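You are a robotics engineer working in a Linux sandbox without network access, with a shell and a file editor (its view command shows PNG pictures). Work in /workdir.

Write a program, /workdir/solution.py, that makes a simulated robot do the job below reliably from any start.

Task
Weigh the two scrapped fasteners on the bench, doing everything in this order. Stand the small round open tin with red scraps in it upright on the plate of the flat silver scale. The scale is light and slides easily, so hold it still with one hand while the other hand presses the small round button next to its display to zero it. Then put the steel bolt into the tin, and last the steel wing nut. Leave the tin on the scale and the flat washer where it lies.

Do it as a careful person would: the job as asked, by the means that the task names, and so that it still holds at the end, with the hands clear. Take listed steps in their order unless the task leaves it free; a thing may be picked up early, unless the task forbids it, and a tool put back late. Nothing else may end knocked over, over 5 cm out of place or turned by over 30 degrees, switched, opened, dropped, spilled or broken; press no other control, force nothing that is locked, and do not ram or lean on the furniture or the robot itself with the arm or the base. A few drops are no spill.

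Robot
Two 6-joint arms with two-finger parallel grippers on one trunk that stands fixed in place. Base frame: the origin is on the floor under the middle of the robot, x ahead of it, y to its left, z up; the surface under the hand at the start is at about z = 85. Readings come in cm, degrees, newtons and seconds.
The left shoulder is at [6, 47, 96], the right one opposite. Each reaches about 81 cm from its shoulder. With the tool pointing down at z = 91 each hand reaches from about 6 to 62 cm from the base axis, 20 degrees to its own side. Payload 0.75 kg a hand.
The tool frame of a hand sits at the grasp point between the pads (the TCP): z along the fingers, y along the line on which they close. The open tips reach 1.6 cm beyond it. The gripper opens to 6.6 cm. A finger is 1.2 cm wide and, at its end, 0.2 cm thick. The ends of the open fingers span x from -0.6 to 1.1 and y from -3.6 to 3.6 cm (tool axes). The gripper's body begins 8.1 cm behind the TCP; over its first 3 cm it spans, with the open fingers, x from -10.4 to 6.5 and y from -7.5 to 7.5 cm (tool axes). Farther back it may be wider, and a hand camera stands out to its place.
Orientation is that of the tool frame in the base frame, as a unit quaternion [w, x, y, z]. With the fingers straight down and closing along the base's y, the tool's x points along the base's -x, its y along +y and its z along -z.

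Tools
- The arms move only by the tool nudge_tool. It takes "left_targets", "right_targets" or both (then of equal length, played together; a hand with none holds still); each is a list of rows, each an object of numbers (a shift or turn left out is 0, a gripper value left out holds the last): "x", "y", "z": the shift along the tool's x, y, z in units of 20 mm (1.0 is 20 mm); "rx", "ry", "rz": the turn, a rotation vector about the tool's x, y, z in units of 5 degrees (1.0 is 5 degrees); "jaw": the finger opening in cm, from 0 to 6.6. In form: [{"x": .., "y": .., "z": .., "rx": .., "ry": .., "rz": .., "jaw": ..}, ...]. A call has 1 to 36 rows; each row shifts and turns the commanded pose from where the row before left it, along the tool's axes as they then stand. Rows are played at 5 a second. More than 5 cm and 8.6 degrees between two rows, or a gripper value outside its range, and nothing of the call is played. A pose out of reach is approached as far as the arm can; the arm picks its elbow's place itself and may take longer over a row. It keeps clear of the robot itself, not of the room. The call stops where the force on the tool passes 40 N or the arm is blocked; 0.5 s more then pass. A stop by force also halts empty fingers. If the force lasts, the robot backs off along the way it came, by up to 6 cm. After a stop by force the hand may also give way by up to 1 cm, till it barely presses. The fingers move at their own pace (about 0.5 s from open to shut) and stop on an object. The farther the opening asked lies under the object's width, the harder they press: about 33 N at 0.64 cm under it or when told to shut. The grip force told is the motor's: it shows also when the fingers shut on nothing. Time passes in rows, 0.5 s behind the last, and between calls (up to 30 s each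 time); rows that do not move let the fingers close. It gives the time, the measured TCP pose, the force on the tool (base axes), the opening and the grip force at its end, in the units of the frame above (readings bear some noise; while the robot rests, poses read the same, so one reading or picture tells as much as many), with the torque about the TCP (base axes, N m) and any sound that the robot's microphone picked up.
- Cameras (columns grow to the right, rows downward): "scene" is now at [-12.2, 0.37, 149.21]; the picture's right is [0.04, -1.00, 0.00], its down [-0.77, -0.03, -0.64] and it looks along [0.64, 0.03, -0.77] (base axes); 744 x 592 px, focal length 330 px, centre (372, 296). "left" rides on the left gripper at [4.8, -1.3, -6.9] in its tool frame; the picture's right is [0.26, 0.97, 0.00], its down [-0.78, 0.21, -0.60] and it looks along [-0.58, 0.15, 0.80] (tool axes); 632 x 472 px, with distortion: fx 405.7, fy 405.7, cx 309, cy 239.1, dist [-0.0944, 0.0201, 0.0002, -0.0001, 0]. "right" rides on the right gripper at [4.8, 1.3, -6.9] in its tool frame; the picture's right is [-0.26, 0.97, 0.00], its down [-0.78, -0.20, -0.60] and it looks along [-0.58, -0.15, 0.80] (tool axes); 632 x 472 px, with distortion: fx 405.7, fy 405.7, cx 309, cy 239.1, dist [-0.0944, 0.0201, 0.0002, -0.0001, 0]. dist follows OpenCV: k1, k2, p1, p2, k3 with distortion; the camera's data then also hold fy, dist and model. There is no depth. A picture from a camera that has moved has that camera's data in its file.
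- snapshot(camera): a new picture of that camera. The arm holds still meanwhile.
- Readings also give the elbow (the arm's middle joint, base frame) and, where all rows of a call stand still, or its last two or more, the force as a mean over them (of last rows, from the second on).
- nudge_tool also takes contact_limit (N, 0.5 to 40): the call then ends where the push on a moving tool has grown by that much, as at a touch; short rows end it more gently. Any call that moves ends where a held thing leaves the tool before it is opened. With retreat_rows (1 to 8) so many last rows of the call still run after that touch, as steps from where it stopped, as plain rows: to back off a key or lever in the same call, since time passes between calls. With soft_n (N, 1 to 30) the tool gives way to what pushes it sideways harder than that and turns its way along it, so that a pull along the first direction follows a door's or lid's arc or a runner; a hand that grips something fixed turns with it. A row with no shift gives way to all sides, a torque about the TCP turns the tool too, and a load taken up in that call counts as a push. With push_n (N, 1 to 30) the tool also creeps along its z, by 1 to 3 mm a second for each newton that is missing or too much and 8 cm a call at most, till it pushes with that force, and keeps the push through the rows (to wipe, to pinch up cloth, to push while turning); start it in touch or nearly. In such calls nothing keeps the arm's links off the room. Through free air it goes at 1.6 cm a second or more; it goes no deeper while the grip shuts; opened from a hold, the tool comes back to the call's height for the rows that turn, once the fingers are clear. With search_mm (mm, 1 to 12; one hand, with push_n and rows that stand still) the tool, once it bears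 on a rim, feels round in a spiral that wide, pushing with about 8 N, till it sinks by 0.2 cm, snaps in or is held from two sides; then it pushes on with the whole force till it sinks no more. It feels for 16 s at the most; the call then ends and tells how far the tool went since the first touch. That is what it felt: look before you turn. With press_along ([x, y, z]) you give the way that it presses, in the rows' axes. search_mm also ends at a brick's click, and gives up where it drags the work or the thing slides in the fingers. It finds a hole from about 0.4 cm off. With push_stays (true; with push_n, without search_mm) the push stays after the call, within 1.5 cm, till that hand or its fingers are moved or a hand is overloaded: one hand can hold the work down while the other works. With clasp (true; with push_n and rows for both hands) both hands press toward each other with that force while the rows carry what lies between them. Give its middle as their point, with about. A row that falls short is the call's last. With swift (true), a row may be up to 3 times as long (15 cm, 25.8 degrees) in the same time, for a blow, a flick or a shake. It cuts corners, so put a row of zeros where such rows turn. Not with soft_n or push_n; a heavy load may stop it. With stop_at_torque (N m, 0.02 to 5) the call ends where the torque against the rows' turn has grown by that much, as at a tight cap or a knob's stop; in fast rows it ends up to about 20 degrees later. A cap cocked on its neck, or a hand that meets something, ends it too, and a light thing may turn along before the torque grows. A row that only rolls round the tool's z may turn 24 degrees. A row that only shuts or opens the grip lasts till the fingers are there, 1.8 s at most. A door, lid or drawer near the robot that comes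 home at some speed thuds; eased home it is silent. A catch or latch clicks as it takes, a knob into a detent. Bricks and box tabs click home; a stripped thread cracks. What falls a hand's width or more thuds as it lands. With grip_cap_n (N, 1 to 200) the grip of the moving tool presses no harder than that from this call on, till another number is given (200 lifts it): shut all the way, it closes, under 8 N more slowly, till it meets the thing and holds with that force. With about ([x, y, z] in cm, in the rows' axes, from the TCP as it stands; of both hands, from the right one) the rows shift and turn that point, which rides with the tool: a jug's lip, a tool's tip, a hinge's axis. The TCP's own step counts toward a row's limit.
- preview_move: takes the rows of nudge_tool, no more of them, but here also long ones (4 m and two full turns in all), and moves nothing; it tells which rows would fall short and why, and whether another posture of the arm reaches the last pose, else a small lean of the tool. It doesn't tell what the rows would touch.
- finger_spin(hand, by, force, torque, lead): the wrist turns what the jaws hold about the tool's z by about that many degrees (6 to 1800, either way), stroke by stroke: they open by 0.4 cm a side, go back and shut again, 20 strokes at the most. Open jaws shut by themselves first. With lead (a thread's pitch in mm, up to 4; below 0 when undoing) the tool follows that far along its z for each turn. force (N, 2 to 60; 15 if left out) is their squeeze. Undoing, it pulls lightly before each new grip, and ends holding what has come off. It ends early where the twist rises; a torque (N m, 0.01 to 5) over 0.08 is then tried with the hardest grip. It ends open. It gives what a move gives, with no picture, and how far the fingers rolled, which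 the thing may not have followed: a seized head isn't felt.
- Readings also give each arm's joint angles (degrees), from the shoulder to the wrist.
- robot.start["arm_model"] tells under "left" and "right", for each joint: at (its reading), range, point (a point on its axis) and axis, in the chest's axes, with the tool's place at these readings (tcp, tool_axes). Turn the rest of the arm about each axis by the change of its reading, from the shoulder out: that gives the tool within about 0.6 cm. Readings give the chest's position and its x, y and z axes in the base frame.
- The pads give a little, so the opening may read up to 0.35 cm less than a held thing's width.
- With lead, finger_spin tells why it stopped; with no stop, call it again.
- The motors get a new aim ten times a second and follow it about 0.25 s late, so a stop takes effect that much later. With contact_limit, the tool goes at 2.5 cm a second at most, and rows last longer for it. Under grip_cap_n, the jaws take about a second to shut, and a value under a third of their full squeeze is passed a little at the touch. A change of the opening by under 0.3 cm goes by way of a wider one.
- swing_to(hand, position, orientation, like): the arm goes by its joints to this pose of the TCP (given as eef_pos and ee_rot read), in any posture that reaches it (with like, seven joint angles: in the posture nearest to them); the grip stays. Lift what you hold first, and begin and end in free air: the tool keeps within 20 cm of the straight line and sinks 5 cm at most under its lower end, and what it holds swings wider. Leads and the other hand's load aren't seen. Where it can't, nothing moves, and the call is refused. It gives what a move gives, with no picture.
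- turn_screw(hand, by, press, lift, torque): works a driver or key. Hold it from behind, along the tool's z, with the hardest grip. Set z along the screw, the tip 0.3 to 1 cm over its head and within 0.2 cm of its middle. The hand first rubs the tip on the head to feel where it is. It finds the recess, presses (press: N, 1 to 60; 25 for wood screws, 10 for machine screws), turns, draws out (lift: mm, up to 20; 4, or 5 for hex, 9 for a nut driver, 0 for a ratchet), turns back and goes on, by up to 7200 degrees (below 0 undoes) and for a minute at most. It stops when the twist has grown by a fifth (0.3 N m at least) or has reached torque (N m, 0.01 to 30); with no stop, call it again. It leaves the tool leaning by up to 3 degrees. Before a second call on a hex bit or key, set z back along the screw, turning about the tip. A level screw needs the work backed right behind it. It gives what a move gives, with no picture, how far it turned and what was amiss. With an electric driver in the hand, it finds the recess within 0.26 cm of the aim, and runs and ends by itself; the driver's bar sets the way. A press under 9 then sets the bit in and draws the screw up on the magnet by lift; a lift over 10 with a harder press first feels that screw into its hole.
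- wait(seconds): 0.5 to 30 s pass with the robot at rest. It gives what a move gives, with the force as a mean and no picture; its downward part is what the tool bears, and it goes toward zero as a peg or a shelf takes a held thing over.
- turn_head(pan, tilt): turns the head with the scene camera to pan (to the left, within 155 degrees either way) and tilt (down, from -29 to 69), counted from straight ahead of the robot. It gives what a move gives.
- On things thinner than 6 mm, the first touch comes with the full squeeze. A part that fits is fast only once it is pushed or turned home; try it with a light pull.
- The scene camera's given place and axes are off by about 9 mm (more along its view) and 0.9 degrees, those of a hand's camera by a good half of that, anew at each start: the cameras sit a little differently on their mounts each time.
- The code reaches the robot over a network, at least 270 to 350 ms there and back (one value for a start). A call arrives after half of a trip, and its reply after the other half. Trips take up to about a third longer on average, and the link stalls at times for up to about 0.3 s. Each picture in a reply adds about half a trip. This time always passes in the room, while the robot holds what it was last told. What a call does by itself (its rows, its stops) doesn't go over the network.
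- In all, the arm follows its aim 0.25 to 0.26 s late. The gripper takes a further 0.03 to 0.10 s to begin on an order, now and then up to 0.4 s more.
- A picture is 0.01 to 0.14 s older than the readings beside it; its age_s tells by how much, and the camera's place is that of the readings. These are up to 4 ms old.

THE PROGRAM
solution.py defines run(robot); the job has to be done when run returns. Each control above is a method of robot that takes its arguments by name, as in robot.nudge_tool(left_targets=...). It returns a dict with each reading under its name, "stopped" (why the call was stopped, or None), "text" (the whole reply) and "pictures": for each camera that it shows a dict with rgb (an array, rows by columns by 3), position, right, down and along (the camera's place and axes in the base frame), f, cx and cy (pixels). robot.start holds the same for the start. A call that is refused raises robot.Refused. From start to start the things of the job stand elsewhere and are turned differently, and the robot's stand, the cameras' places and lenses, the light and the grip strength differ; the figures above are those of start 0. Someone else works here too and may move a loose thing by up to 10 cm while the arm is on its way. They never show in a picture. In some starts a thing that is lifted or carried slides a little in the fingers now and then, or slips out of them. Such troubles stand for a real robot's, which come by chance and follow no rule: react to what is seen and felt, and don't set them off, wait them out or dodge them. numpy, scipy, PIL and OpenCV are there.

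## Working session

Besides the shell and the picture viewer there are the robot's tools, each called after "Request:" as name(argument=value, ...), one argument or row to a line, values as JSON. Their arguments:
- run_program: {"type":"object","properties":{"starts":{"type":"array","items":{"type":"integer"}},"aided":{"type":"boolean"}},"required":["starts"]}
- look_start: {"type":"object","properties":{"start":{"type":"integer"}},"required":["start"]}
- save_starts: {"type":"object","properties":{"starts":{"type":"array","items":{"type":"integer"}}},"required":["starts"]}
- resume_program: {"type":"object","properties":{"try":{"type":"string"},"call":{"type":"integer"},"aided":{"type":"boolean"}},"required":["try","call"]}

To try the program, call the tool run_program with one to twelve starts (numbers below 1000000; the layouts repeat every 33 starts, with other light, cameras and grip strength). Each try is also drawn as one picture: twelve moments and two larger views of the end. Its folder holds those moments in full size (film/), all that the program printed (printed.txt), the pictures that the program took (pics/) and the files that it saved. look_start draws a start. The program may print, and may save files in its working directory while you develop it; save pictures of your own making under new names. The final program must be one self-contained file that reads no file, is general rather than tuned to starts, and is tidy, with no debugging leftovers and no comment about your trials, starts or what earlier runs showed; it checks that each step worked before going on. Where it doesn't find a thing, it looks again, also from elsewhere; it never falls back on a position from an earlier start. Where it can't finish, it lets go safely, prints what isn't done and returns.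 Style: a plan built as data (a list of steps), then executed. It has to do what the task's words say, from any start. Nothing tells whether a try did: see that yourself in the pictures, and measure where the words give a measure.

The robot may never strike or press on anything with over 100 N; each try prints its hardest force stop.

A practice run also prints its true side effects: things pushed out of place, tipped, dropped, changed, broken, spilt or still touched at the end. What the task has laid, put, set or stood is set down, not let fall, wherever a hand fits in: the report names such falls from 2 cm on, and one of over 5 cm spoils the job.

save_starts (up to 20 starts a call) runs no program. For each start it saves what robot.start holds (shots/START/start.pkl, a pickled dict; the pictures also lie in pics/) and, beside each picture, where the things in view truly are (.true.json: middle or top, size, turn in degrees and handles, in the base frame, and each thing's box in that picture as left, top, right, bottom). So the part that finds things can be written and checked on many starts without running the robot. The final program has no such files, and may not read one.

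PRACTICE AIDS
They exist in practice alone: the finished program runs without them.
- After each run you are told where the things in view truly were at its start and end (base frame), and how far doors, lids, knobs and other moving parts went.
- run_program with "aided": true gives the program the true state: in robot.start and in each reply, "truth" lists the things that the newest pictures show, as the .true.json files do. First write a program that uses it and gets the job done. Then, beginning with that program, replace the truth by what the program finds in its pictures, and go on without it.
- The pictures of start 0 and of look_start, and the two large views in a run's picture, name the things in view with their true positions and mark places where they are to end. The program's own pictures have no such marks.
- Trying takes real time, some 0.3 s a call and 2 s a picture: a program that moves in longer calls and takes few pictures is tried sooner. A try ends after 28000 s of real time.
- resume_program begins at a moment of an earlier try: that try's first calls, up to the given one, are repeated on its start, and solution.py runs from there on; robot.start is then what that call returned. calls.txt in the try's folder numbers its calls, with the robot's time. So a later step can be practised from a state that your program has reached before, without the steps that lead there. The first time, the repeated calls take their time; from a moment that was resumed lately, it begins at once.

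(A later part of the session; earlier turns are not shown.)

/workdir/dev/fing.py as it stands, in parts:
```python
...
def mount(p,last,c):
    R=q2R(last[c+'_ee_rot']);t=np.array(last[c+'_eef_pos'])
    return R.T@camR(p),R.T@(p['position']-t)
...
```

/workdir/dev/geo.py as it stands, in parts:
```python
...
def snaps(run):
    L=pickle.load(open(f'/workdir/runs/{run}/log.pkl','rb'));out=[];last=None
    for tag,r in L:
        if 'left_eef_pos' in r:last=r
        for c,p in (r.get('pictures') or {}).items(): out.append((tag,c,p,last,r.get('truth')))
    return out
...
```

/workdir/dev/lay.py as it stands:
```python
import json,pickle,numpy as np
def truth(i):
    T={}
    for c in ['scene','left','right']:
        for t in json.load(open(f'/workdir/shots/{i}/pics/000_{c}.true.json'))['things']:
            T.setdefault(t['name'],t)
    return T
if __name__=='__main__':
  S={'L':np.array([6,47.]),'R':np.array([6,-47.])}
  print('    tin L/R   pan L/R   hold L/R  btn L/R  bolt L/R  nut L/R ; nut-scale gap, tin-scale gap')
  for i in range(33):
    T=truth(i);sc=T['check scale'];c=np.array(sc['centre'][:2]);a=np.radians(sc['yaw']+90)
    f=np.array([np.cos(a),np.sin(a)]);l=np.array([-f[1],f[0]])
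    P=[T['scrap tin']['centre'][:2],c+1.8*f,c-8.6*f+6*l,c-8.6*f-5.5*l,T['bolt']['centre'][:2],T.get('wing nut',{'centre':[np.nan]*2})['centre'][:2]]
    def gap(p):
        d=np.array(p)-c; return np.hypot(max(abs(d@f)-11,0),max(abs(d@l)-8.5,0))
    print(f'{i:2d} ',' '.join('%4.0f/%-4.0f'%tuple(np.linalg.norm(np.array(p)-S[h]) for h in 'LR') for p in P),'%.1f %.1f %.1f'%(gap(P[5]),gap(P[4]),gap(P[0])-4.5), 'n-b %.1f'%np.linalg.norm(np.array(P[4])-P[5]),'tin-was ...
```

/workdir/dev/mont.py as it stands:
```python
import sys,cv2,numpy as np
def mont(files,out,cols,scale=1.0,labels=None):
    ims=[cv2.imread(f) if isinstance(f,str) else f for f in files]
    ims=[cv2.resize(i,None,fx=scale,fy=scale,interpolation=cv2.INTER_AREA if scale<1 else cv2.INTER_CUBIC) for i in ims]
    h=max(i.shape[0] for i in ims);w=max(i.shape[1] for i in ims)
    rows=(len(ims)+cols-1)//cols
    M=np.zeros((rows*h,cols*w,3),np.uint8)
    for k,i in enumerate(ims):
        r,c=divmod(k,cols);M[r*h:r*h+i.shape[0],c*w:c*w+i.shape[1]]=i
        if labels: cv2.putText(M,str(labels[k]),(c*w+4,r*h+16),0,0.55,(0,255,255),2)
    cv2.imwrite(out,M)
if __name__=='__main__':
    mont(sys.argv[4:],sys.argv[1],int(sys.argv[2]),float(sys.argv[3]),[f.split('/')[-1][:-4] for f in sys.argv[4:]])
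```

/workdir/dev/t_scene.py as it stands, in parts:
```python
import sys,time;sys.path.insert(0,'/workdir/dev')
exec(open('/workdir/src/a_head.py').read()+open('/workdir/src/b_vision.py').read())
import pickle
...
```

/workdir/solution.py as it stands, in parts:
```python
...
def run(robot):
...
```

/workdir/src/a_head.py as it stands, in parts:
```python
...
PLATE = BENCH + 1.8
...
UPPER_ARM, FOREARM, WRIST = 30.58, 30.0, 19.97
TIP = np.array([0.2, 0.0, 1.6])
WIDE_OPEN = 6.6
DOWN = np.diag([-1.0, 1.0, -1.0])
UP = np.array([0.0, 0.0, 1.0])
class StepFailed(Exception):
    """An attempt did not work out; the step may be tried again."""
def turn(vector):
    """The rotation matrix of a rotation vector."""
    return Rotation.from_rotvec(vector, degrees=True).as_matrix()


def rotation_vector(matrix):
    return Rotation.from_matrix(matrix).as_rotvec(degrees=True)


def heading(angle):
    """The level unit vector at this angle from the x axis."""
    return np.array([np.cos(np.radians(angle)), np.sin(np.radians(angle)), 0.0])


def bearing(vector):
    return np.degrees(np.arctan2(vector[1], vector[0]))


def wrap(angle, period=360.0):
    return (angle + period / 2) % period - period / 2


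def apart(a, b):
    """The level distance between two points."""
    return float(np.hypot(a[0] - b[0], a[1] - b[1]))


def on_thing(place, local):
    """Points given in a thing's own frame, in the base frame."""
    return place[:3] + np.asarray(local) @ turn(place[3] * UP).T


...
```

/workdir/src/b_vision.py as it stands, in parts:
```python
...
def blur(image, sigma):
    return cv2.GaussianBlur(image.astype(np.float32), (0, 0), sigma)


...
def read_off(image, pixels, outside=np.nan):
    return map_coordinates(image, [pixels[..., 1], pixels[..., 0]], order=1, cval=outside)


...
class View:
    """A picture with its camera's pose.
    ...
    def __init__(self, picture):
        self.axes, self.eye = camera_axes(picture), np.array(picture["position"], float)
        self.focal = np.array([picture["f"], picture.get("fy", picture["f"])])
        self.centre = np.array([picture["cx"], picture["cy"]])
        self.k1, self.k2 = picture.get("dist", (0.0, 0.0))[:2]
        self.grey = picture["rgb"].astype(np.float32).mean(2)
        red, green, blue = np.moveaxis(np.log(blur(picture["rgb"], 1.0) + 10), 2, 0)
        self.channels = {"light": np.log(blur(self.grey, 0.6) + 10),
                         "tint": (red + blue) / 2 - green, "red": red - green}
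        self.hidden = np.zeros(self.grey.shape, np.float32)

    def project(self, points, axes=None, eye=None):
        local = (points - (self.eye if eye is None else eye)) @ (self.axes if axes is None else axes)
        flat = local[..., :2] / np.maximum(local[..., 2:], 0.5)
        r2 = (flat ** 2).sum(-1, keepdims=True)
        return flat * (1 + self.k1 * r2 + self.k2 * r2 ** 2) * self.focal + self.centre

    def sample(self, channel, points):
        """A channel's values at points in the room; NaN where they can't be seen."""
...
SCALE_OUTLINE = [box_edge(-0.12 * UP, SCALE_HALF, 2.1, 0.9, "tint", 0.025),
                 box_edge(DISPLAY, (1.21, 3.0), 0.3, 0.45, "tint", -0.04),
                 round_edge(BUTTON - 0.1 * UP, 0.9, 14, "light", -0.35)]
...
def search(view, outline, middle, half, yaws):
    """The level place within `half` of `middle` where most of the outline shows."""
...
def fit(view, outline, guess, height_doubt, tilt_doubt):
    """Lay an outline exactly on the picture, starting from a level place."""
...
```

View /workdir/dev/a.png

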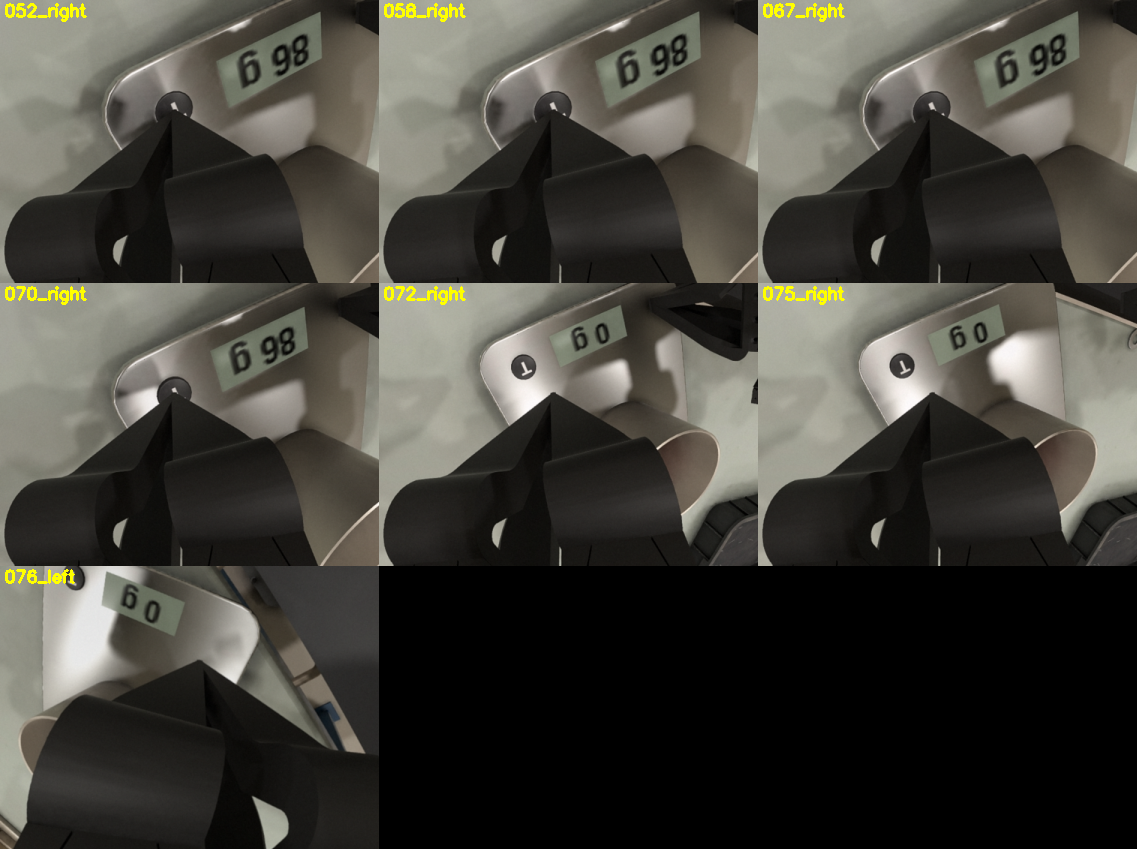

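```bash
cd /workdir; python - <<'EOF'
import sys;sys.path.insert(0,'dev')
from geo import *
from mont import mont
s=pickle.load(open('shots/0/start.pkl','rb'))
print([k for k in s if k not in('pictures',)])
for h in('left','right'):
    am=s['arm_model'][h]
    print({k:np.round(v,2).tolist() for k,v in am.items() if k in('range','point','at')})
print(np.array([[pickle.load(open(f'shots/{i}/start.pkl','rb'))[k] for k in('chest position',)] for i in range(0,33,6)]).reshape(-1,3))
ims=[];lab=[]
for run in('003_start3','004_start8','005_start8'):
    for tag,c,p,last,tr in snaps(run):
        if c!='scene' and any(w in tag for w in('bolt','nut','washer')): ims.append(p['rgb'][...,::-1].copy());lab.append(run[:3]+tag[4:]+' %d'%last[c+'_eef_pos'][2])
print(len(ims),lab)
EOF
python dev/lay.py
```

```text
['stopped', 'text', 'time_s', 'left_eef_pos', 'left_ee_rot', 'left_contact_force', 'left_moment', 'left_finger_gap', 'left_grasp_force', 'left_joint angles', 'left_elbow', 'right_eef_pos', 'right_ee_rot', 'right_contact_force', 'right_moment', 'right_finger_gap', 'right_grasp_force', 'right_joint angles', 'right_elbow', 'chest position', 'chest axes', 'head pan, tilt', 'arm_model']
{'at': [60.89, 22.82, 0.0, 49.28, 0.01, 108.7, 60.73], 'range': [[-175.0, 175.0], [-104.0, 70.0], [0.0, 0.0], [2.0, 178.0], [-175.0, 175.0], [-105.0, 126.0], [-175.0, 175.0]], 'point': [[6.0, 47.0, -4.81], [6.0, 47.0, 0.0], [6.0, 47.0, 0.0], [14.33, 32.04, 25.34], [23.59, 15.41, 31.49], [28.22, 7.09, 34.56], [28.15, 7.22, 24.09]]}
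{'at': [59.61, 7.82, 0.0, 71.26, -0.01, 101.55, 59.53], 'range': [[-175.0, 175.0], [-104.0, 70.0], [0.0, 0.0], [2.0, 178.0], [-175.0, 175.0], [-105.0, 126.0], [-175.0, 175.0]], 'point': [[6.0, -47.0, -4.8], [6.0, -47.0, 0.0], [6.0, -47.0, 0.0], [11.05, -38.39, 28.91], [20.98, -21.45, 32.7], [25.95, -12.98, 34.6], [25.89, -13.08, 24.12]]}
[[-1.000e-02  1.000e-02  9.599e+01]
 [ 1.000e-02 -0.000e+00  9.599e+01]
 [-0.000e+00  0.000e+00  9.601e+01]
 [ 0.000e+00  0.000e+00  9.600e+01]
 [-0.000e+00 -1.000e-02  9.599e+01]
 [ 3.000e-02 -0.000e+00  9.601e+01]]
28 ['003 bolt 102', '003 bolt 95', '003 bolt 91', '003 nut 101', '003 nut 95', '003 nut 91', '005 bolt 90', '005 bolt 87', '005 bolt 86', '005 bolt 86', '005 bolt 97', '005 bolt 97', '005 bolt 91', '005 bolt 91', '005 bolt 91', '005 bolt 98', '005 bolt 100', '005 wing nut 91', '005 wing nut 87', '005 wing nut 86', '005 wing nut 86', '005 wing nut 96', '005 wing nut 97', '005 wing nut 91', '005 wing nut 91', '005 wing nut 91', '005 wing nut 98', '005 wing nut 100']
    tin L/R   pan L/R   hold L/R  btn L/R  bolt L/R  nut L/R ; nut-scale gap, tin-scale gap
 0    27/82     58/48     49/50     60/39     77/28     87/45   17.4 13.0 24.6 n-b 21.7 tin-washer 18.0
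 1    41/76     72/61     60/63     66/52     90/39     98/35   29.6 20.1 13.2 n-b 9.7 tin-washer 19.8
 2    28/79     60/55     50/54     61/44     83/33     75/37   10.2 18.5 19.6 n-b 8.3 tin-washer 16.4
 3    41/75     63/60     51/60     60/50     83/28     75/48   7.4 23.3 9.0 n-b 19.9 tin-washer 8.5
 4    34/89     46/69     35/69     45/59     75/39     68/44   20.1 27.5 8.5 n-b 7.4 tin-washer 12.4
 5    28/94     58/67     50/61     61/56     72/34     74/45   11.0 18.3 25.3 n-b 12.3 tin-washer 15.9
 6    45/75     75/62     63/60     71/51     84/27     81/41   9.9 21.3 14.3 n-b 14.4 tin-washer 18.6
 7    30/86     62/68     50/71     56/60     72/39     82/44   21.9 19.7 15.5 n-b 12.1 tin-washer 12.5
 8    28/81     52/57     47/52     59/45     81/29     81/51   20.6 19.8 13.7 n-b 22.0 tin-washer 13.4
 9    36/77     62/55     50/56     60/45     92/38     81/48   9.3 24.8 14.5 n-b 16.0 tin-washer 14.9
10    35/72     61/52     53/49     64/40     86/30     79/50   8.9 19.5 14.4 n-b 21.6 tin-washer 9.5
11    29/107    42/71     30/74     39/63     68/53     66/71   12.6 17.5 25.5 n-b 17.7 tin-washer 20.5
12    31/94     60/77     48/76     56/66     60/43     50/62   5.7 21.0 17.1 n-b 19.6 tin-washer 11.6
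13    24/87     55/59     46/58     57/48     66/35     82/51   17.5 9.7 23.0 n-b 28.3 tin-washer 16.5
14    42/73     57/65     46/64     56/54     56/44     71/52   8.6 9.7 1.8 n-b 23.4 tin-washer 11.1
15    46/79     67/66     57/61     67/54     84/33     85/65   8.1 21.1 11.3 n-b 31.9 tin-washer 8.6
16    31/106    61/71     49/71     56/61     48/54     66/51   9.4 13.4 33.4 n-b 19.7 tin-washer 21.0
17    30/73     68/69     56/68     64/58     85/25     72/43   12.4 32.2 19.4 n-b 19.9 tin-washer 11.8
18    29/83     60/50     51/49     63/39     82/34     87/38   17.9 15.0 25.1 n-b 6.6 tin-washer 15.2
19    36/66     68/63     59/57     70/51     92/42     82/34   15.1 20.0 14.9 n-b 12.3 tin-washer 8.2
20    20/102    46/70     34/74     41/63     65/53     65/65   6.6 12.8 22.8 n-b 11.9 tin-washer 16.1
21    36/79     49/63     38/66     47/54     70/40     80/54   19.3 17.8 4.3 n-b 18.5 tin-washer 8.7
22    30/97     45/72     37/68     48/60     64/36     66/46   15.8 20.6 15.2 n-b 13.8 tin-washer 14.5
23    32/88     43/72     33/72     43/62     63/43    nan/nan  nan 18.4 4.8 n-b nan tin-washer 9.1
24    25/101    50/74     38/74     47/64     53/52     60/56   9.0 7.9 22.5 n-b 10.1 tin-washer 17.0
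25    29/86     63/75     53/69     64/63     60/43     68/52   7.9 20.6 20.2 n-b 15.1 tin-washer 13.6
26    36/75     62/66     51/62     62/54     84/32     70/52   4.4 23.7 10.0 n-b 22.1 tin-washer 11.3
27    38/70     70/59     61/54     72/47     70/32     92/54   14.4 15.9 17.2 n-b 34.2 tin-washer 11.8
28    27/85     58/64     46/67     53/56     81/37     82/60   11.3 23.2 15.5 n-b 22.9 tin-washer 11.2
29    32/75     62/64     53/59     64/52     80/34     86/54   17.5 17.6 14.8 n-b 20.6 tin-washer 7.6
30    37/102    52/75     41/72     51/63     78/48     77/58   21.1 25.7 20.1 n-b 9.9 tin-washer 19.1
31    35/75     69/61     60/55     71/49     91/23     94/45   20.5 27.0 20.2 n-b 21.4 tin-washer 19.4
32    32/74     65/49     61/41     72/37     85/29     94/41   19.4 10.4 20.4 n-b 13.9 tin-washer 15.7
```

```bash
cd /workdir; python - <<'EOF'
import sys;sys.path.insert(0,'dev')
from geo import *
from mont import mont
ims=[];lab=[]
for run in('003_start3','004_start8','005_start8'):
    for tag,c,p,last,tr in snaps(run):
        if c!='scene' and any(w in tag for w in('bolt','nut','washer')): ims.append(p['rgb'][...,::-1].copy());lab.append(run[:3]+tag[4:]+' %d'%last[c+'_eef_pos'][2])
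I=[1,2,4,5,6,10,12,16,17,21,22,26]
mont([ims[i] for i in I],'dev/a.png',4,.62,[lab[i] for i in I])
EOF
```

```text
(no output)
```

View /workdir/dev/a.png

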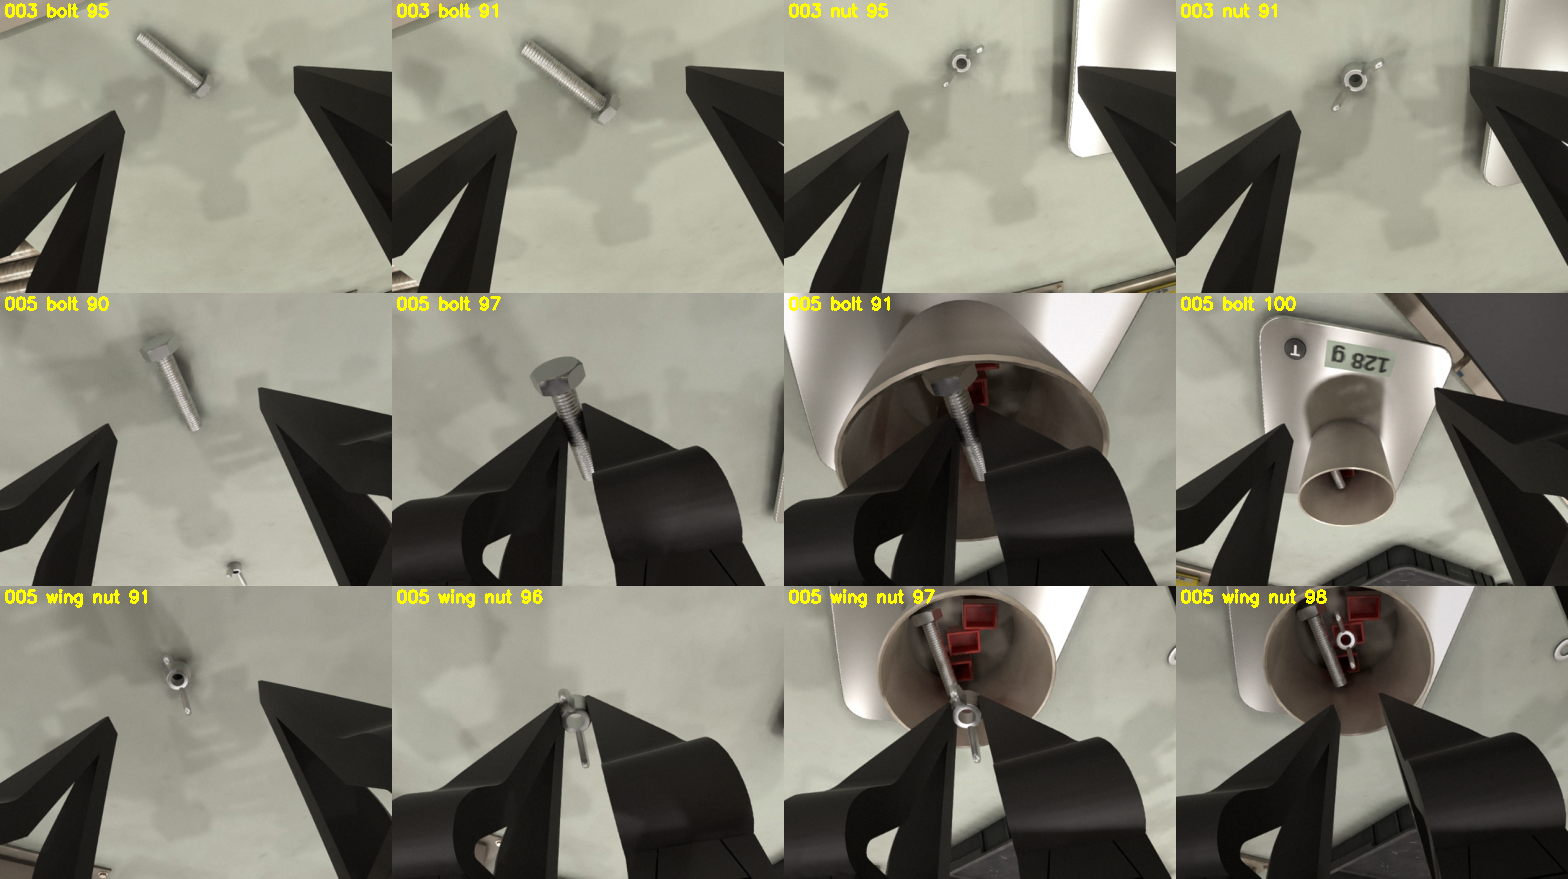

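```bash
cd /workdir; cat > src/d_arm.py <<'EOF'
# ---------------------------------------------------------------- the hands

class Pose:
    """Where the fingertips are, how the hand is turned, and which way it leans from straight down."""

    def __init__(self, tip, yaw=0.0, lean=(0.0, 0.0)):
        self.tip, self.yaw, self.lean = np.array(tip[:3], float), yaw, np.array(lean[:2], float)
        self.axes = turn([self.lean[1], -self.lean[0], 0]) @ turn(yaw * UP) @ DOWN

    def shifted(self, shift):
        return Pose(self.tip + shift, self.yaw, self.lean)

    def at_height(self, z):
        return self.shifted((z - self.tip[2]) * UP)

    def drawn_back(self, distance):
        return self.shifted(-distance * self.axes[:, 2])

    def toward(self, goal, share):
        return Pose(*(a + share * (b - a) for a, b in
                      ((self.tip, goal.tip), (self.yaw, goal.yaw), (self.lean, goal.lean))))

    def locate(self, local):
        """Points given in the tool frame, in the base frame."""
        return self.tip + (local - TIP) @ self.axes.T


def finger_edge(side, x_end, outer, back, jaw):
    """Points on one of the four edges of a tapered finger, `back` behind its end."""
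    x = 0.705 + 0.205 * back if x_end > 0 else -0.275 - 0.357 * back
    y = jaw / 2 + (0.213 + 0.424 * back if outer else 0.098 * back)
    return np.column_stack([x, side * y, TIP[2] - back])


def finger_shape(side, jaw, length):
    back = np.linspace(0, length, int(length / 0.5) + 1)
    return np.concatenate([finger_edge(side, x_end, outer, back, jaw) for x_end in (-1, 1) for outer in (0, 1)])


def box_points(*spans):
    return np.array(list(itertools.product(*(np.linspace(a, b, int((b - a) / 2.5) + 2) for a, b in spans))))


def carriage_shape(side, jaw):
    return box_points((-3.4, 2.6), (jaw / 2, jaw / 2 + 4.4), (-8.1, -4.2)) * [1, side, 1]


def hand_shape(jaw):
    """Points all over the fingers, the camera and the front of the gripper's body."""
    return np.concatenate([shape for side in (-1, 1) for shape in
                           (finger_shape(side, jaw, 6.5), carriage_shape(side, jaw))]
                          + [box_points((3.3, 6.5), (-3.0, 3.0), (-8.1, -5.8)),
                             box_points((-10.4, 6.5), (-7.5, 7.5), (-11.1, -8.1))])


def finger_silhouette():
    """Points along the open fingers' outline as the hand camera sees it: (points, tangents, inward)."""
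    back, pieces = np.linspace(0.3, 3.0, 14), []
    for side in (-1, 1):
        corners = [finger_edge(side, x_end, 0, np.zeros(1), WIDE_OPEN)[0] for x_end in (-1, 1)]
        for points, inward in ((finger_edge(side, -1, 0, back, WIDE_OPEN), (1, 0, 0)),
                               (finger_edge(side, 1, 1, back, WIDE_OPEN), (-1, 0, 0)),
                               (np.linspace(*corners, 10)[1:-1], (0, 0, -1))):
            pieces.append([points, np.gradient(points, axis=0), np.tile(inward, (len(points), 1))])
    return (np.concatenate(piece) for piece in zip(*pieces))


def calibrate_mount(views, axes, eye):
    """The hand camera's true pose in the tool frame, from pictures of the wide open fingers."""
    points, tangents, inward = finger_silhouette()
    project = views[0].project
    grey = np.mean([view.grey for view in views], 0)

    def outline(state):
        return project(points, turn(state[3:]) @ axes, eye + state[:3])

    pixels = project(points, axes, eye)
    along = project(points + 0.05 * tangents, axes, eye) - pixels
    normals = along[:, ::-1] * [-1, 1] / np.linalg.norm(along, axis=1, keepdims=True)
    normals *= np.sign(((pixels - project(points + 0.01 * inward, axes, eye)) * normals).sum(1, keepdims=True))

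    shifts = np.array(list(itertools.product(*(np.arange(-r, r + 0.01, 0.1) for r in (1.3, 1.1, 1.9)))))
    light = np.log(blur(grey, 1.5) + 15)
    pixels = project(points, axes, (eye + shifts)[:, None])
    rise = read_off(light, pixels + 4 * normals, 0.0) - read_off(light, pixels - 4 * normals, 9.0)
    state = np.r_[shifts[np.clip(rise, -0.5, 1).mean(1).argmax()], 0, 0, 0]
    for reach in (6, 3):
        line = outline(state)[:, None] + np.arange(-reach, reach, 0.25)[:, None] * normals[:, None]
        profile = read_off(blur(grey, 0.8), line, 0.0)
        rise = profile[:, 4:] - profile[:, :-4]
        edge, seen = line[np.arange(len(line)), rise.argmax(1) + 2], rise.max(1) > 8
        state = least_squares(lambda s: np.r_[((outline(s) - edge) * normals).sum(1) * seen, s[:3] / 0.6, s[3:] / 0.3],
                              state, loss="soft_l1").x
    support = np.mean(seen & (np.abs(((outline(state) - edge) * normals).sum(1)) < 1.5))
    return turn(state[3:]) @ axes, eye + state[:3], support


class Arm:
    """One arm. All its poses are true ones: the readings, corrected by its estimated joint offsets."""

    def __init__(self, robot, readings, side):
        self.robot, self.readings, self.side = robot, readings, side
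        self.shoulder = np.add(readings["arm_model"][side]["point"][1], readings["chest position"])
        axes, tcp = self.read_tool()
        first = View(readings["pictures"][side])
        self.mount = self.told_mount = (axes.T @ first.axes, (first.eye - tcp) @ axes)
        self.finger_views = [first]
        self.calibrated = False
        self.offsets, self.spread = np.zeros(9), np.diag([2.0] * 6 + [0.3] * 3) ** 2
        self.picked_at = None

    def read(self, name):
        return self.readings[f"{self.side}_{name}"]

    def read_tool(self):
        return Rotation.from_quat(np.roll(self.read("ee_rot"), -1)).as_matrix(), np.array(self.read("eef_pos"), float)

    def error_model(self, axes, tcp):
        """How the tool's place and turn follow from six joint offsets and a shift of the whole arm."""
        wrist = tcp - WRIST * axes[:, 2]
        span = min(np.linalg.norm(wrist - self.shoulder), UPPER_ARM + FOREARM - 0.01)
        outward = (wrist - self.shoulder) / np.linalg.norm(wrist - self.shoulder)
        hinge = heading(bearing(outward) + 90)
        along = (span ** 2 + UPPER_ARM ** 2 - FOREARM ** 2) / (2 * span)
        elbow = self.shoulder + along * outward + np.sqrt(UPPER_ARM ** 2 - along ** 2) * np.cross(outward, hinge)
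        joints = np.array([UP, hinge, hinge, wrist - elbow, np.cross(wrist - elbow, axes[:, 2]), axes[:, 2]])
        joints /= np.linalg.norm(joints, axis=1, keepdims=True)
        levers = tcp - np.array([self.shoulder, self.shoulder, elbow, wrist, wrist, wrist])
        return np.block([[np.radians(np.cross(joints, levers)).T, np.eye(3)], [joints.T, np.zeros((3, 3))]])

    def corrected(self, axes, tcp):
        error = self.error_model(axes, tcp) @ self.offsets
        return turn(error[3:]) @ axes, tcp + error[:3]

    def pose(self):
        axes, tcp = self.corrected(*self.read_tool())
        lean = heading(bearing(axes[:, 2])) * np.degrees(np.arccos(np.clip(-axes[2, 2], -1, 1)))
        upright = turn([-lean[1], lean[0], 0]) @ axes
        return self.posed(tcp + axes @ TIP, bearing(-upright[:, 0]), lean)

    def azimuth(self, point):
        return bearing(point[:3] - self.shoulder)

    def posed(self, tip, yaw, lean):
        """A pose whose yaw is counted the way the wrist has to roll to it."""
        return Pose(tip, self.azimuth(tip) + wrap(yaw - self.azimuth(tip)), lean)

    def overreach(self, pose):
        """By how much a pose lies beyond the arm's level reach."""
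        wrist = pose.locate(-WRIST * UP)
        return apart(wrist, self.shoulder) - np.sqrt(MAX_SPAN ** 2 - (wrist[2] - self.shoulder[2]) ** 2)

    def reaches(self, pose, spare=0.0):
        return (self.overreach(pose) <= -spare and apart(pose.tip, self.shoulder) > MIN_REACH
                and abs(pose.yaw - self.azimuth(pose.tip)) < MAX_ROLL)

    def within_reach(self, pose):
        return pose.shifted(-max(self.overreach(pose), 0) * heading(self.azimuth(pose.locate(-WRIST * UP))))

    # Moving

    def command(self, rows, **options):
        self.readings.pop("heard", None)
        self.readings.update(self.robot.nudge_tool(**{f"{self.side}_targets": rows}, **options))
        if self.readings["stopped"] and not ("contact_limit" in options and "contact" in self.readings["stopped"]):
            raise StepFailed(f"the {self.side} arm was stopped: {self.readings['stopped']}")

    def glide(self, goal, pace, **options):
        """One call's stretch of the straight way to a pose; True if it was the last one."""
        start = self.pose()
        angle = abs(goal.yaw - start.yaw) + np.linalg.norm(goal.lean - start.lean)
        count = int(max(np.linalg.norm(goal.tip - start.tip) / pace, angle / (2.4 * pace))) + 1
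        path = [start] + [self.within_reach(start.toward(goal, (k + 1) / count)) for k in range(min(count, 14))]
        rows = []
        for a, b in zip(path, path[1:]):
            shift, twist = (b.locate(np.zeros(3)) - a.locate(np.zeros(3))) @ a.axes, rotation_vector(a.axes.T @ b.axes)
            rows.append(dict(zip(("x", "y", "z", "rx", "ry", "rz"), np.r_[shift / 2, twist / 5].tolist())))
        self.command(rows, **options)
        return count <= 14

    def move(self, goal, tolerance=0.8, pace=3.0, **options):
        """Go to a pose and make up for what friction holds the soft joints back.

        A hand on its way down is never raised again, so that the friction keeps its direction.
        """
        goal = self.within_reach(goal)
        sinking, corrections = goal.tip[2] < self.pose().tip[2] + 0.3, 0
        for _ in range(12):
            now = self.pose()
            aim = goal.at_height(now.tip[2]) if sinking and 0 < goal.tip[2] - now.tip[2] < 0.8 else goal
            turned = np.linalg.norm(rotation_vector(now.axes.T @ aim.axes))
            if apart(aim.tip, now.tip) < tolerance and abs(aim.tip - now.tip)[2] < max(tolerance, 0.3) and turned < 3:
                return
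            if corrections == 4:
                break
            corrections += self.glide(aim, pace, **options)
        if np.linalg.norm(goal.tip - self.pose().tip) > tolerance + 0.8:
            raise StepFailed(f"the {self.side} hand didn't get where it was sent")

    def travel(self, goal, height, tolerance=0.8, pace=3.0):
        """Go to a pose by a way that is no lower than `height`."""
        now = self.pose()
        if now.tip[2] < height - 0.8:
            self.move(now.at_height(height), pace=pace)
        if goal.tip[2] < height:
            self.move(goal.at_height(height), 2.0, pace)
        self.move(goal, tolerance, pace)

    def set_jaw(self, opening):
        self.command([{"jaw": opening}])

    def push_down(self, force, **options):
        downward = self.read_tool()[0].T @ -UP
        self.command([{}] * 6, push_n=force, press_along=downward.tolist(), **options)

    def touch_down(self, force, height, **options):
        """Creep down onto a surface that is expected with the fingertips at `height`."""
        for _ in range(8):
            before = self.pose().tip[2]
            self.push_down(force, **options)
            now = self.pose().tip[2]
            if before - now < 0.1 or now < height - 2.5:
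                break
        return now - height

    # Looking

    def viewpoint(self, target, distance, yaw=None):
        """The most upright pose that shows a point, just off the fingertips, from this far."""
        yaw = self.azimuth(target) if yaw is None else yaw
        sight = self.mount[1] + distance * np.array([-0.41, -0.07 * np.sign(self.told_mount[1][1]), 0.91])
        for lean in range(0, 50, 5):
            pose = self.posed(target[:3], yaw, lean * heading(self.azimuth(target)))
            pose = pose.shifted(target[:3] - pose.locate(sight))
            if self.overreach(pose) < 0:
                break
        return pose

    def look(self):
        view = View(self.robot.snapshot(camera=self.side)["pictures"][self.side])
        axes = view.axes @ self.told_mount[0].T
        view.tool = (axes, view.eye - axes @ self.told_mount[1])
        jaw = self.read("finger_gap")
        if not self.calibrated and jaw > WIDE_OPEN - 0.1:
            self.finger_views.append(view)
            *self.mount, support = calibrate_mount(self.finger_views, *self.told_mount)
            self.calibrated = support > 0.7
        for side in (-1, 1):
            for shape in (finger_shape(side, jaw, 6.5), carriage_shape(side, jaw)):
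                view.hide(view.project(shape, *self.mount), 5)
        return self.place_camera(view)

    def place_camera(self, view):
        axes, tcp = self.corrected(*view.tool)
        view.axes, view.eye = axes @ self.mount[0], tcp + axes @ self.mount[1]
        return view

    def learn(self, view, sighting, height):
        """Refine the joint offsets by a sighting of something level at a known height (a Kalman step)."""
        model = self.error_model(*view.tool)
        lever = sighting.place[:3] - view.tool[1]
        observed = np.vstack([model[2] + np.radians(np.cross(model[3:].T, lever))[:, 2], model[3:5]])
        noise = sighting.spread[np.ix_((2, 4, 5), (2, 4, 5))] + np.diag([0.1, 0.25, 0.25]) ** 2
        self.spread += np.diag([0.1] * 6 + [0.05] * 3) ** 2
        gain = self.spread @ observed.T @ np.linalg.inv(observed @ self.spread @ observed.T + noise)
        self.offsets += gain @ np.r_[height - sighting.place[2], -sighting.tilt]
        self.spread -= gain @ observed @ self.spread
        self.place_camera(view)


EOF
python - <<'EOF'
import re
p='/workdir/src/a_head.py';s=open(p).read()
s=s.replace("TIP = np.array([0.2, 0.0, 1.6])","MAX_SPAN, MIN_REACH, MAX_ROLL = 60.0, 20.0, 140.0\nTIP = np.array([0.2, 0.0, 1.6])")
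open(p,'w').write(s)
p='/workdir/src/b_vision.py';s=open(p).read()
s=s.replace('''        self.hidden = np.zeros(self.grey.shape, np.float32)
''','''        self.hidden = np.zeros(self.grey.shape, np.float32)
        self.tool = None

    def hide(self, pixels, margin):
        """Mark the convex hull of these pixels as covered."""
        hull = cv2.convexHull(np.clip(pixels, -5000, 5000).astype(np.int32))
        cv2.fillConvexPoly(self.hidden, hull, 1.0)
        cv2.polylines(self.hidden, [hull], True, 1.0, 2 * margin)
''')
s=s.replace('''        r2 = (flat ** 2).sum(-1, keepdims=True)
''','''        r2 = np.minimum((flat ** 2).sum(-1, keepdims=True), 1.5)
''')
open(p,'w').write(s)
EOF
python - <<'EOF'
import sys;sys.path.insert(0,'/workdir/dev')
exec(''.join(open(f'/workdir/src/{f}.py').read() for f in('a_head','b_vision','d_arm')))
import pickle,time
from mont import mont
np.set_printoptions(precision=2,suppress=True,linewidth=200)
L=pickle.load(open('/workdir/runs/006_start8/log.pkl','rb'));print([k for k in L[1][1] if 'left' not in k and 'right' not in k], L[1][1].get('heard'))
L=pickle.load(open('/workdir/runs/005_start8/log.pkl','rb'))
class Fake:
    def snapshot(s,camera): return s.r
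f=Fake();rd=dict(L[0][1]);arms={h:Arm(f,rd,h) for h in('left','right')}
ims=[]
for h,a in arms.items():
    t=time.time();*a.mount,sup=calibrate_mount(a.finger_views,*a.told_mount);a.calibrated=True;print(h,a.mount[1]-a.told_mount[1],sup,time.time()-t,a.shoulder,a.pose().tip,a.pose().yaw)
for tag,r in L[1:]:
    if 'left_eef_pos' in r: rd.update(r);continue
    c=list(r['pictures'])[0]
    if c=='scene':continue
    f.r=r;v=arms[c].look();im=r['pictures'][c]['rgb'][...,::-1].copy()
    im=np.clip((im/255.)**.6*255,0,255).astype(np.uint8)
    cs=cv2.findContours((v.hidden>0).astype(np.uint8),cv2.RETR_LIST,cv2.CHAIN_APPROX_NONE)[0];cv2.drawContours(im,cs,-1,(0,0,255),2);ims.append(im)
print(len(ims))
I=[0,1,2,4,5,6,7,8,9,10,16,21]
mont([ims[i] for i in I],'/workdir/dev/a.png',4,.6,I)
EOF
```

```text
['stopped', 'text', 'time_s', 'chest position', 'chest axes', 'head pan, tilt', 'heard', 'truth', 'pictures'] click
left [-0.3  -0.25 -0.23] 0.9444444444444444 0.385575532913208 [ 6.   46.99 96.  ] [ 26.95  10.25 109.06] -0.11459152082901625
right [ 0.72  0.55 -0.86] 1.0 0.24824857711791992 [  6.   -47.01  96.  ] [ 27.05  -9.94 109.04] 0.11459152082899493
37
```

View /workdir/dev/a.png

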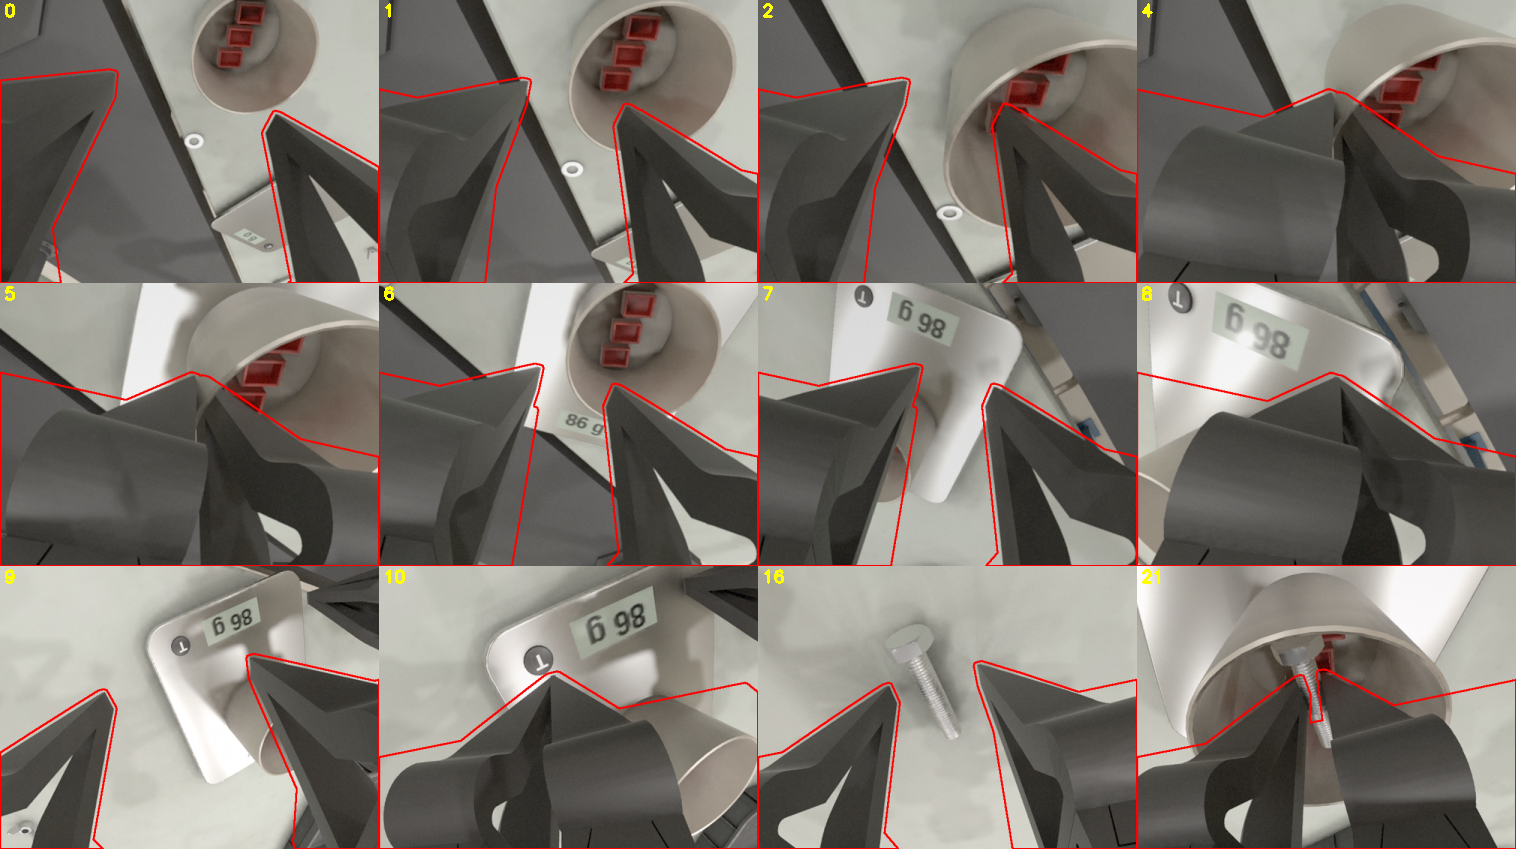

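```bash
cd /workdir; sed -i 's|(jaw / 2, jaw / 2 + 4.4)|(jaw / 2, jaw / 2 + 3.6)|' src/d_arm.py
cat > dev/tail_log.py <<'EOF'


# ---- development only: log every call
import pickle as _pickle
np.set_printoptions(precision=2, suppress=True, linewidth=200)
class _Proxy:
    def __init__(s, robot):
        s._r = robot; s.start = robot.start; s.Refused = robot.Refused; s.log = [("start", {}, dict(robot.start))]; s.tag = ""; s.truth = {}
        s._note(robot.start)
    def _note(s, rep):
        for t in rep.get("truth") or []: s.truth[t["name"]] = t
    def __getattr__(s, name):
        f = getattr(s._r, name)
        def call(**kw):
            rep = f(**kw); s._note(rep)
            import traceback
            tag = s.tag or ">".join(fr.name for fr in traceback.extract_stack()[:-1] if "solution" in fr.filename and fr.name not in ("run", "_inner_run", "<module>", "command", "glide"))
            s.log.append((name + " " + tag, kw, dict(rep)))
            return rep
        return call
_inner_run = run
def run(robot):
    p = _Proxy(robot)
    try:
        _inner_run(p)
    finally:
        _pickle.dump(p.log, open("log.pkl", "wb"))
EOF
cat > dev/collect.py <<'EOF'
def run(robot):
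    rd = dict(robot.start); arms = {h: Arm(robot, rd, h) for h in ("left", "right")}
    def park(a): a.travel(Pose([25, 50 * np.sign(a.shoulder[1]), 108]), 100, 3)
    for a in arms.values(): park(a)
    robot.turn_head(pan=0, tilt=55); robot.tag = "scene"; robot.snapshot(camera="scene"); T = dict(robot.truth)
    sc = T["check scale"]; scale = np.r_[sc["centre"][:2], PLATE, sc["yaw"] + 90]
    for h, names in (("left", ("scrap tin", "washer")), ("right", ("bolt", "wing nut"))):
        a = arms[h]
        a.travel(a.viewpoint(on_thing(scale, (-6.5, 0, 0)), 26, scale[3]), 99, 2); robot.tag = "scale"
        v = a.look()
        s = fit(v, SCALE_OUTLINE, search(v, SCALE_OUTLINE, scale, (5, 5), scale[3] + np.arange(-6, 7, 3)), 2, 5)
        a.learn(v, s, PLATE); s2 = fit(v, SCALE_OUTLINE, np.r_[s.place[:2], PLATE, s.place[3]], .2, .5)
        print(h, a.calibrated, s.place - scale, s.tilt, round(s.support, 2), s2.place - scale, s2.tilt, round(s2.support, 2), a.offsets)
        for n in names:
            c = np.array(T[n]["centre"]); c[2] = 92 if n == "scrap tin" else 85.7
            for k, d in enumerate((21, 15)):
                a.travel(a.viewpoint(c, d, a.azimuth(c) + k * (int(c[0] * 10) % 140 - 70)), 97 - 8 * k, 1); robot.tag = f"{n} {d}"; a.look()
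        park(a)
EOF
cat src/a_head.py src/b_vision.py src/d_arm.py dev/collect.py dev/tail_log.py > solution.py; python -c "import solution"
```

```text
(no output)
```

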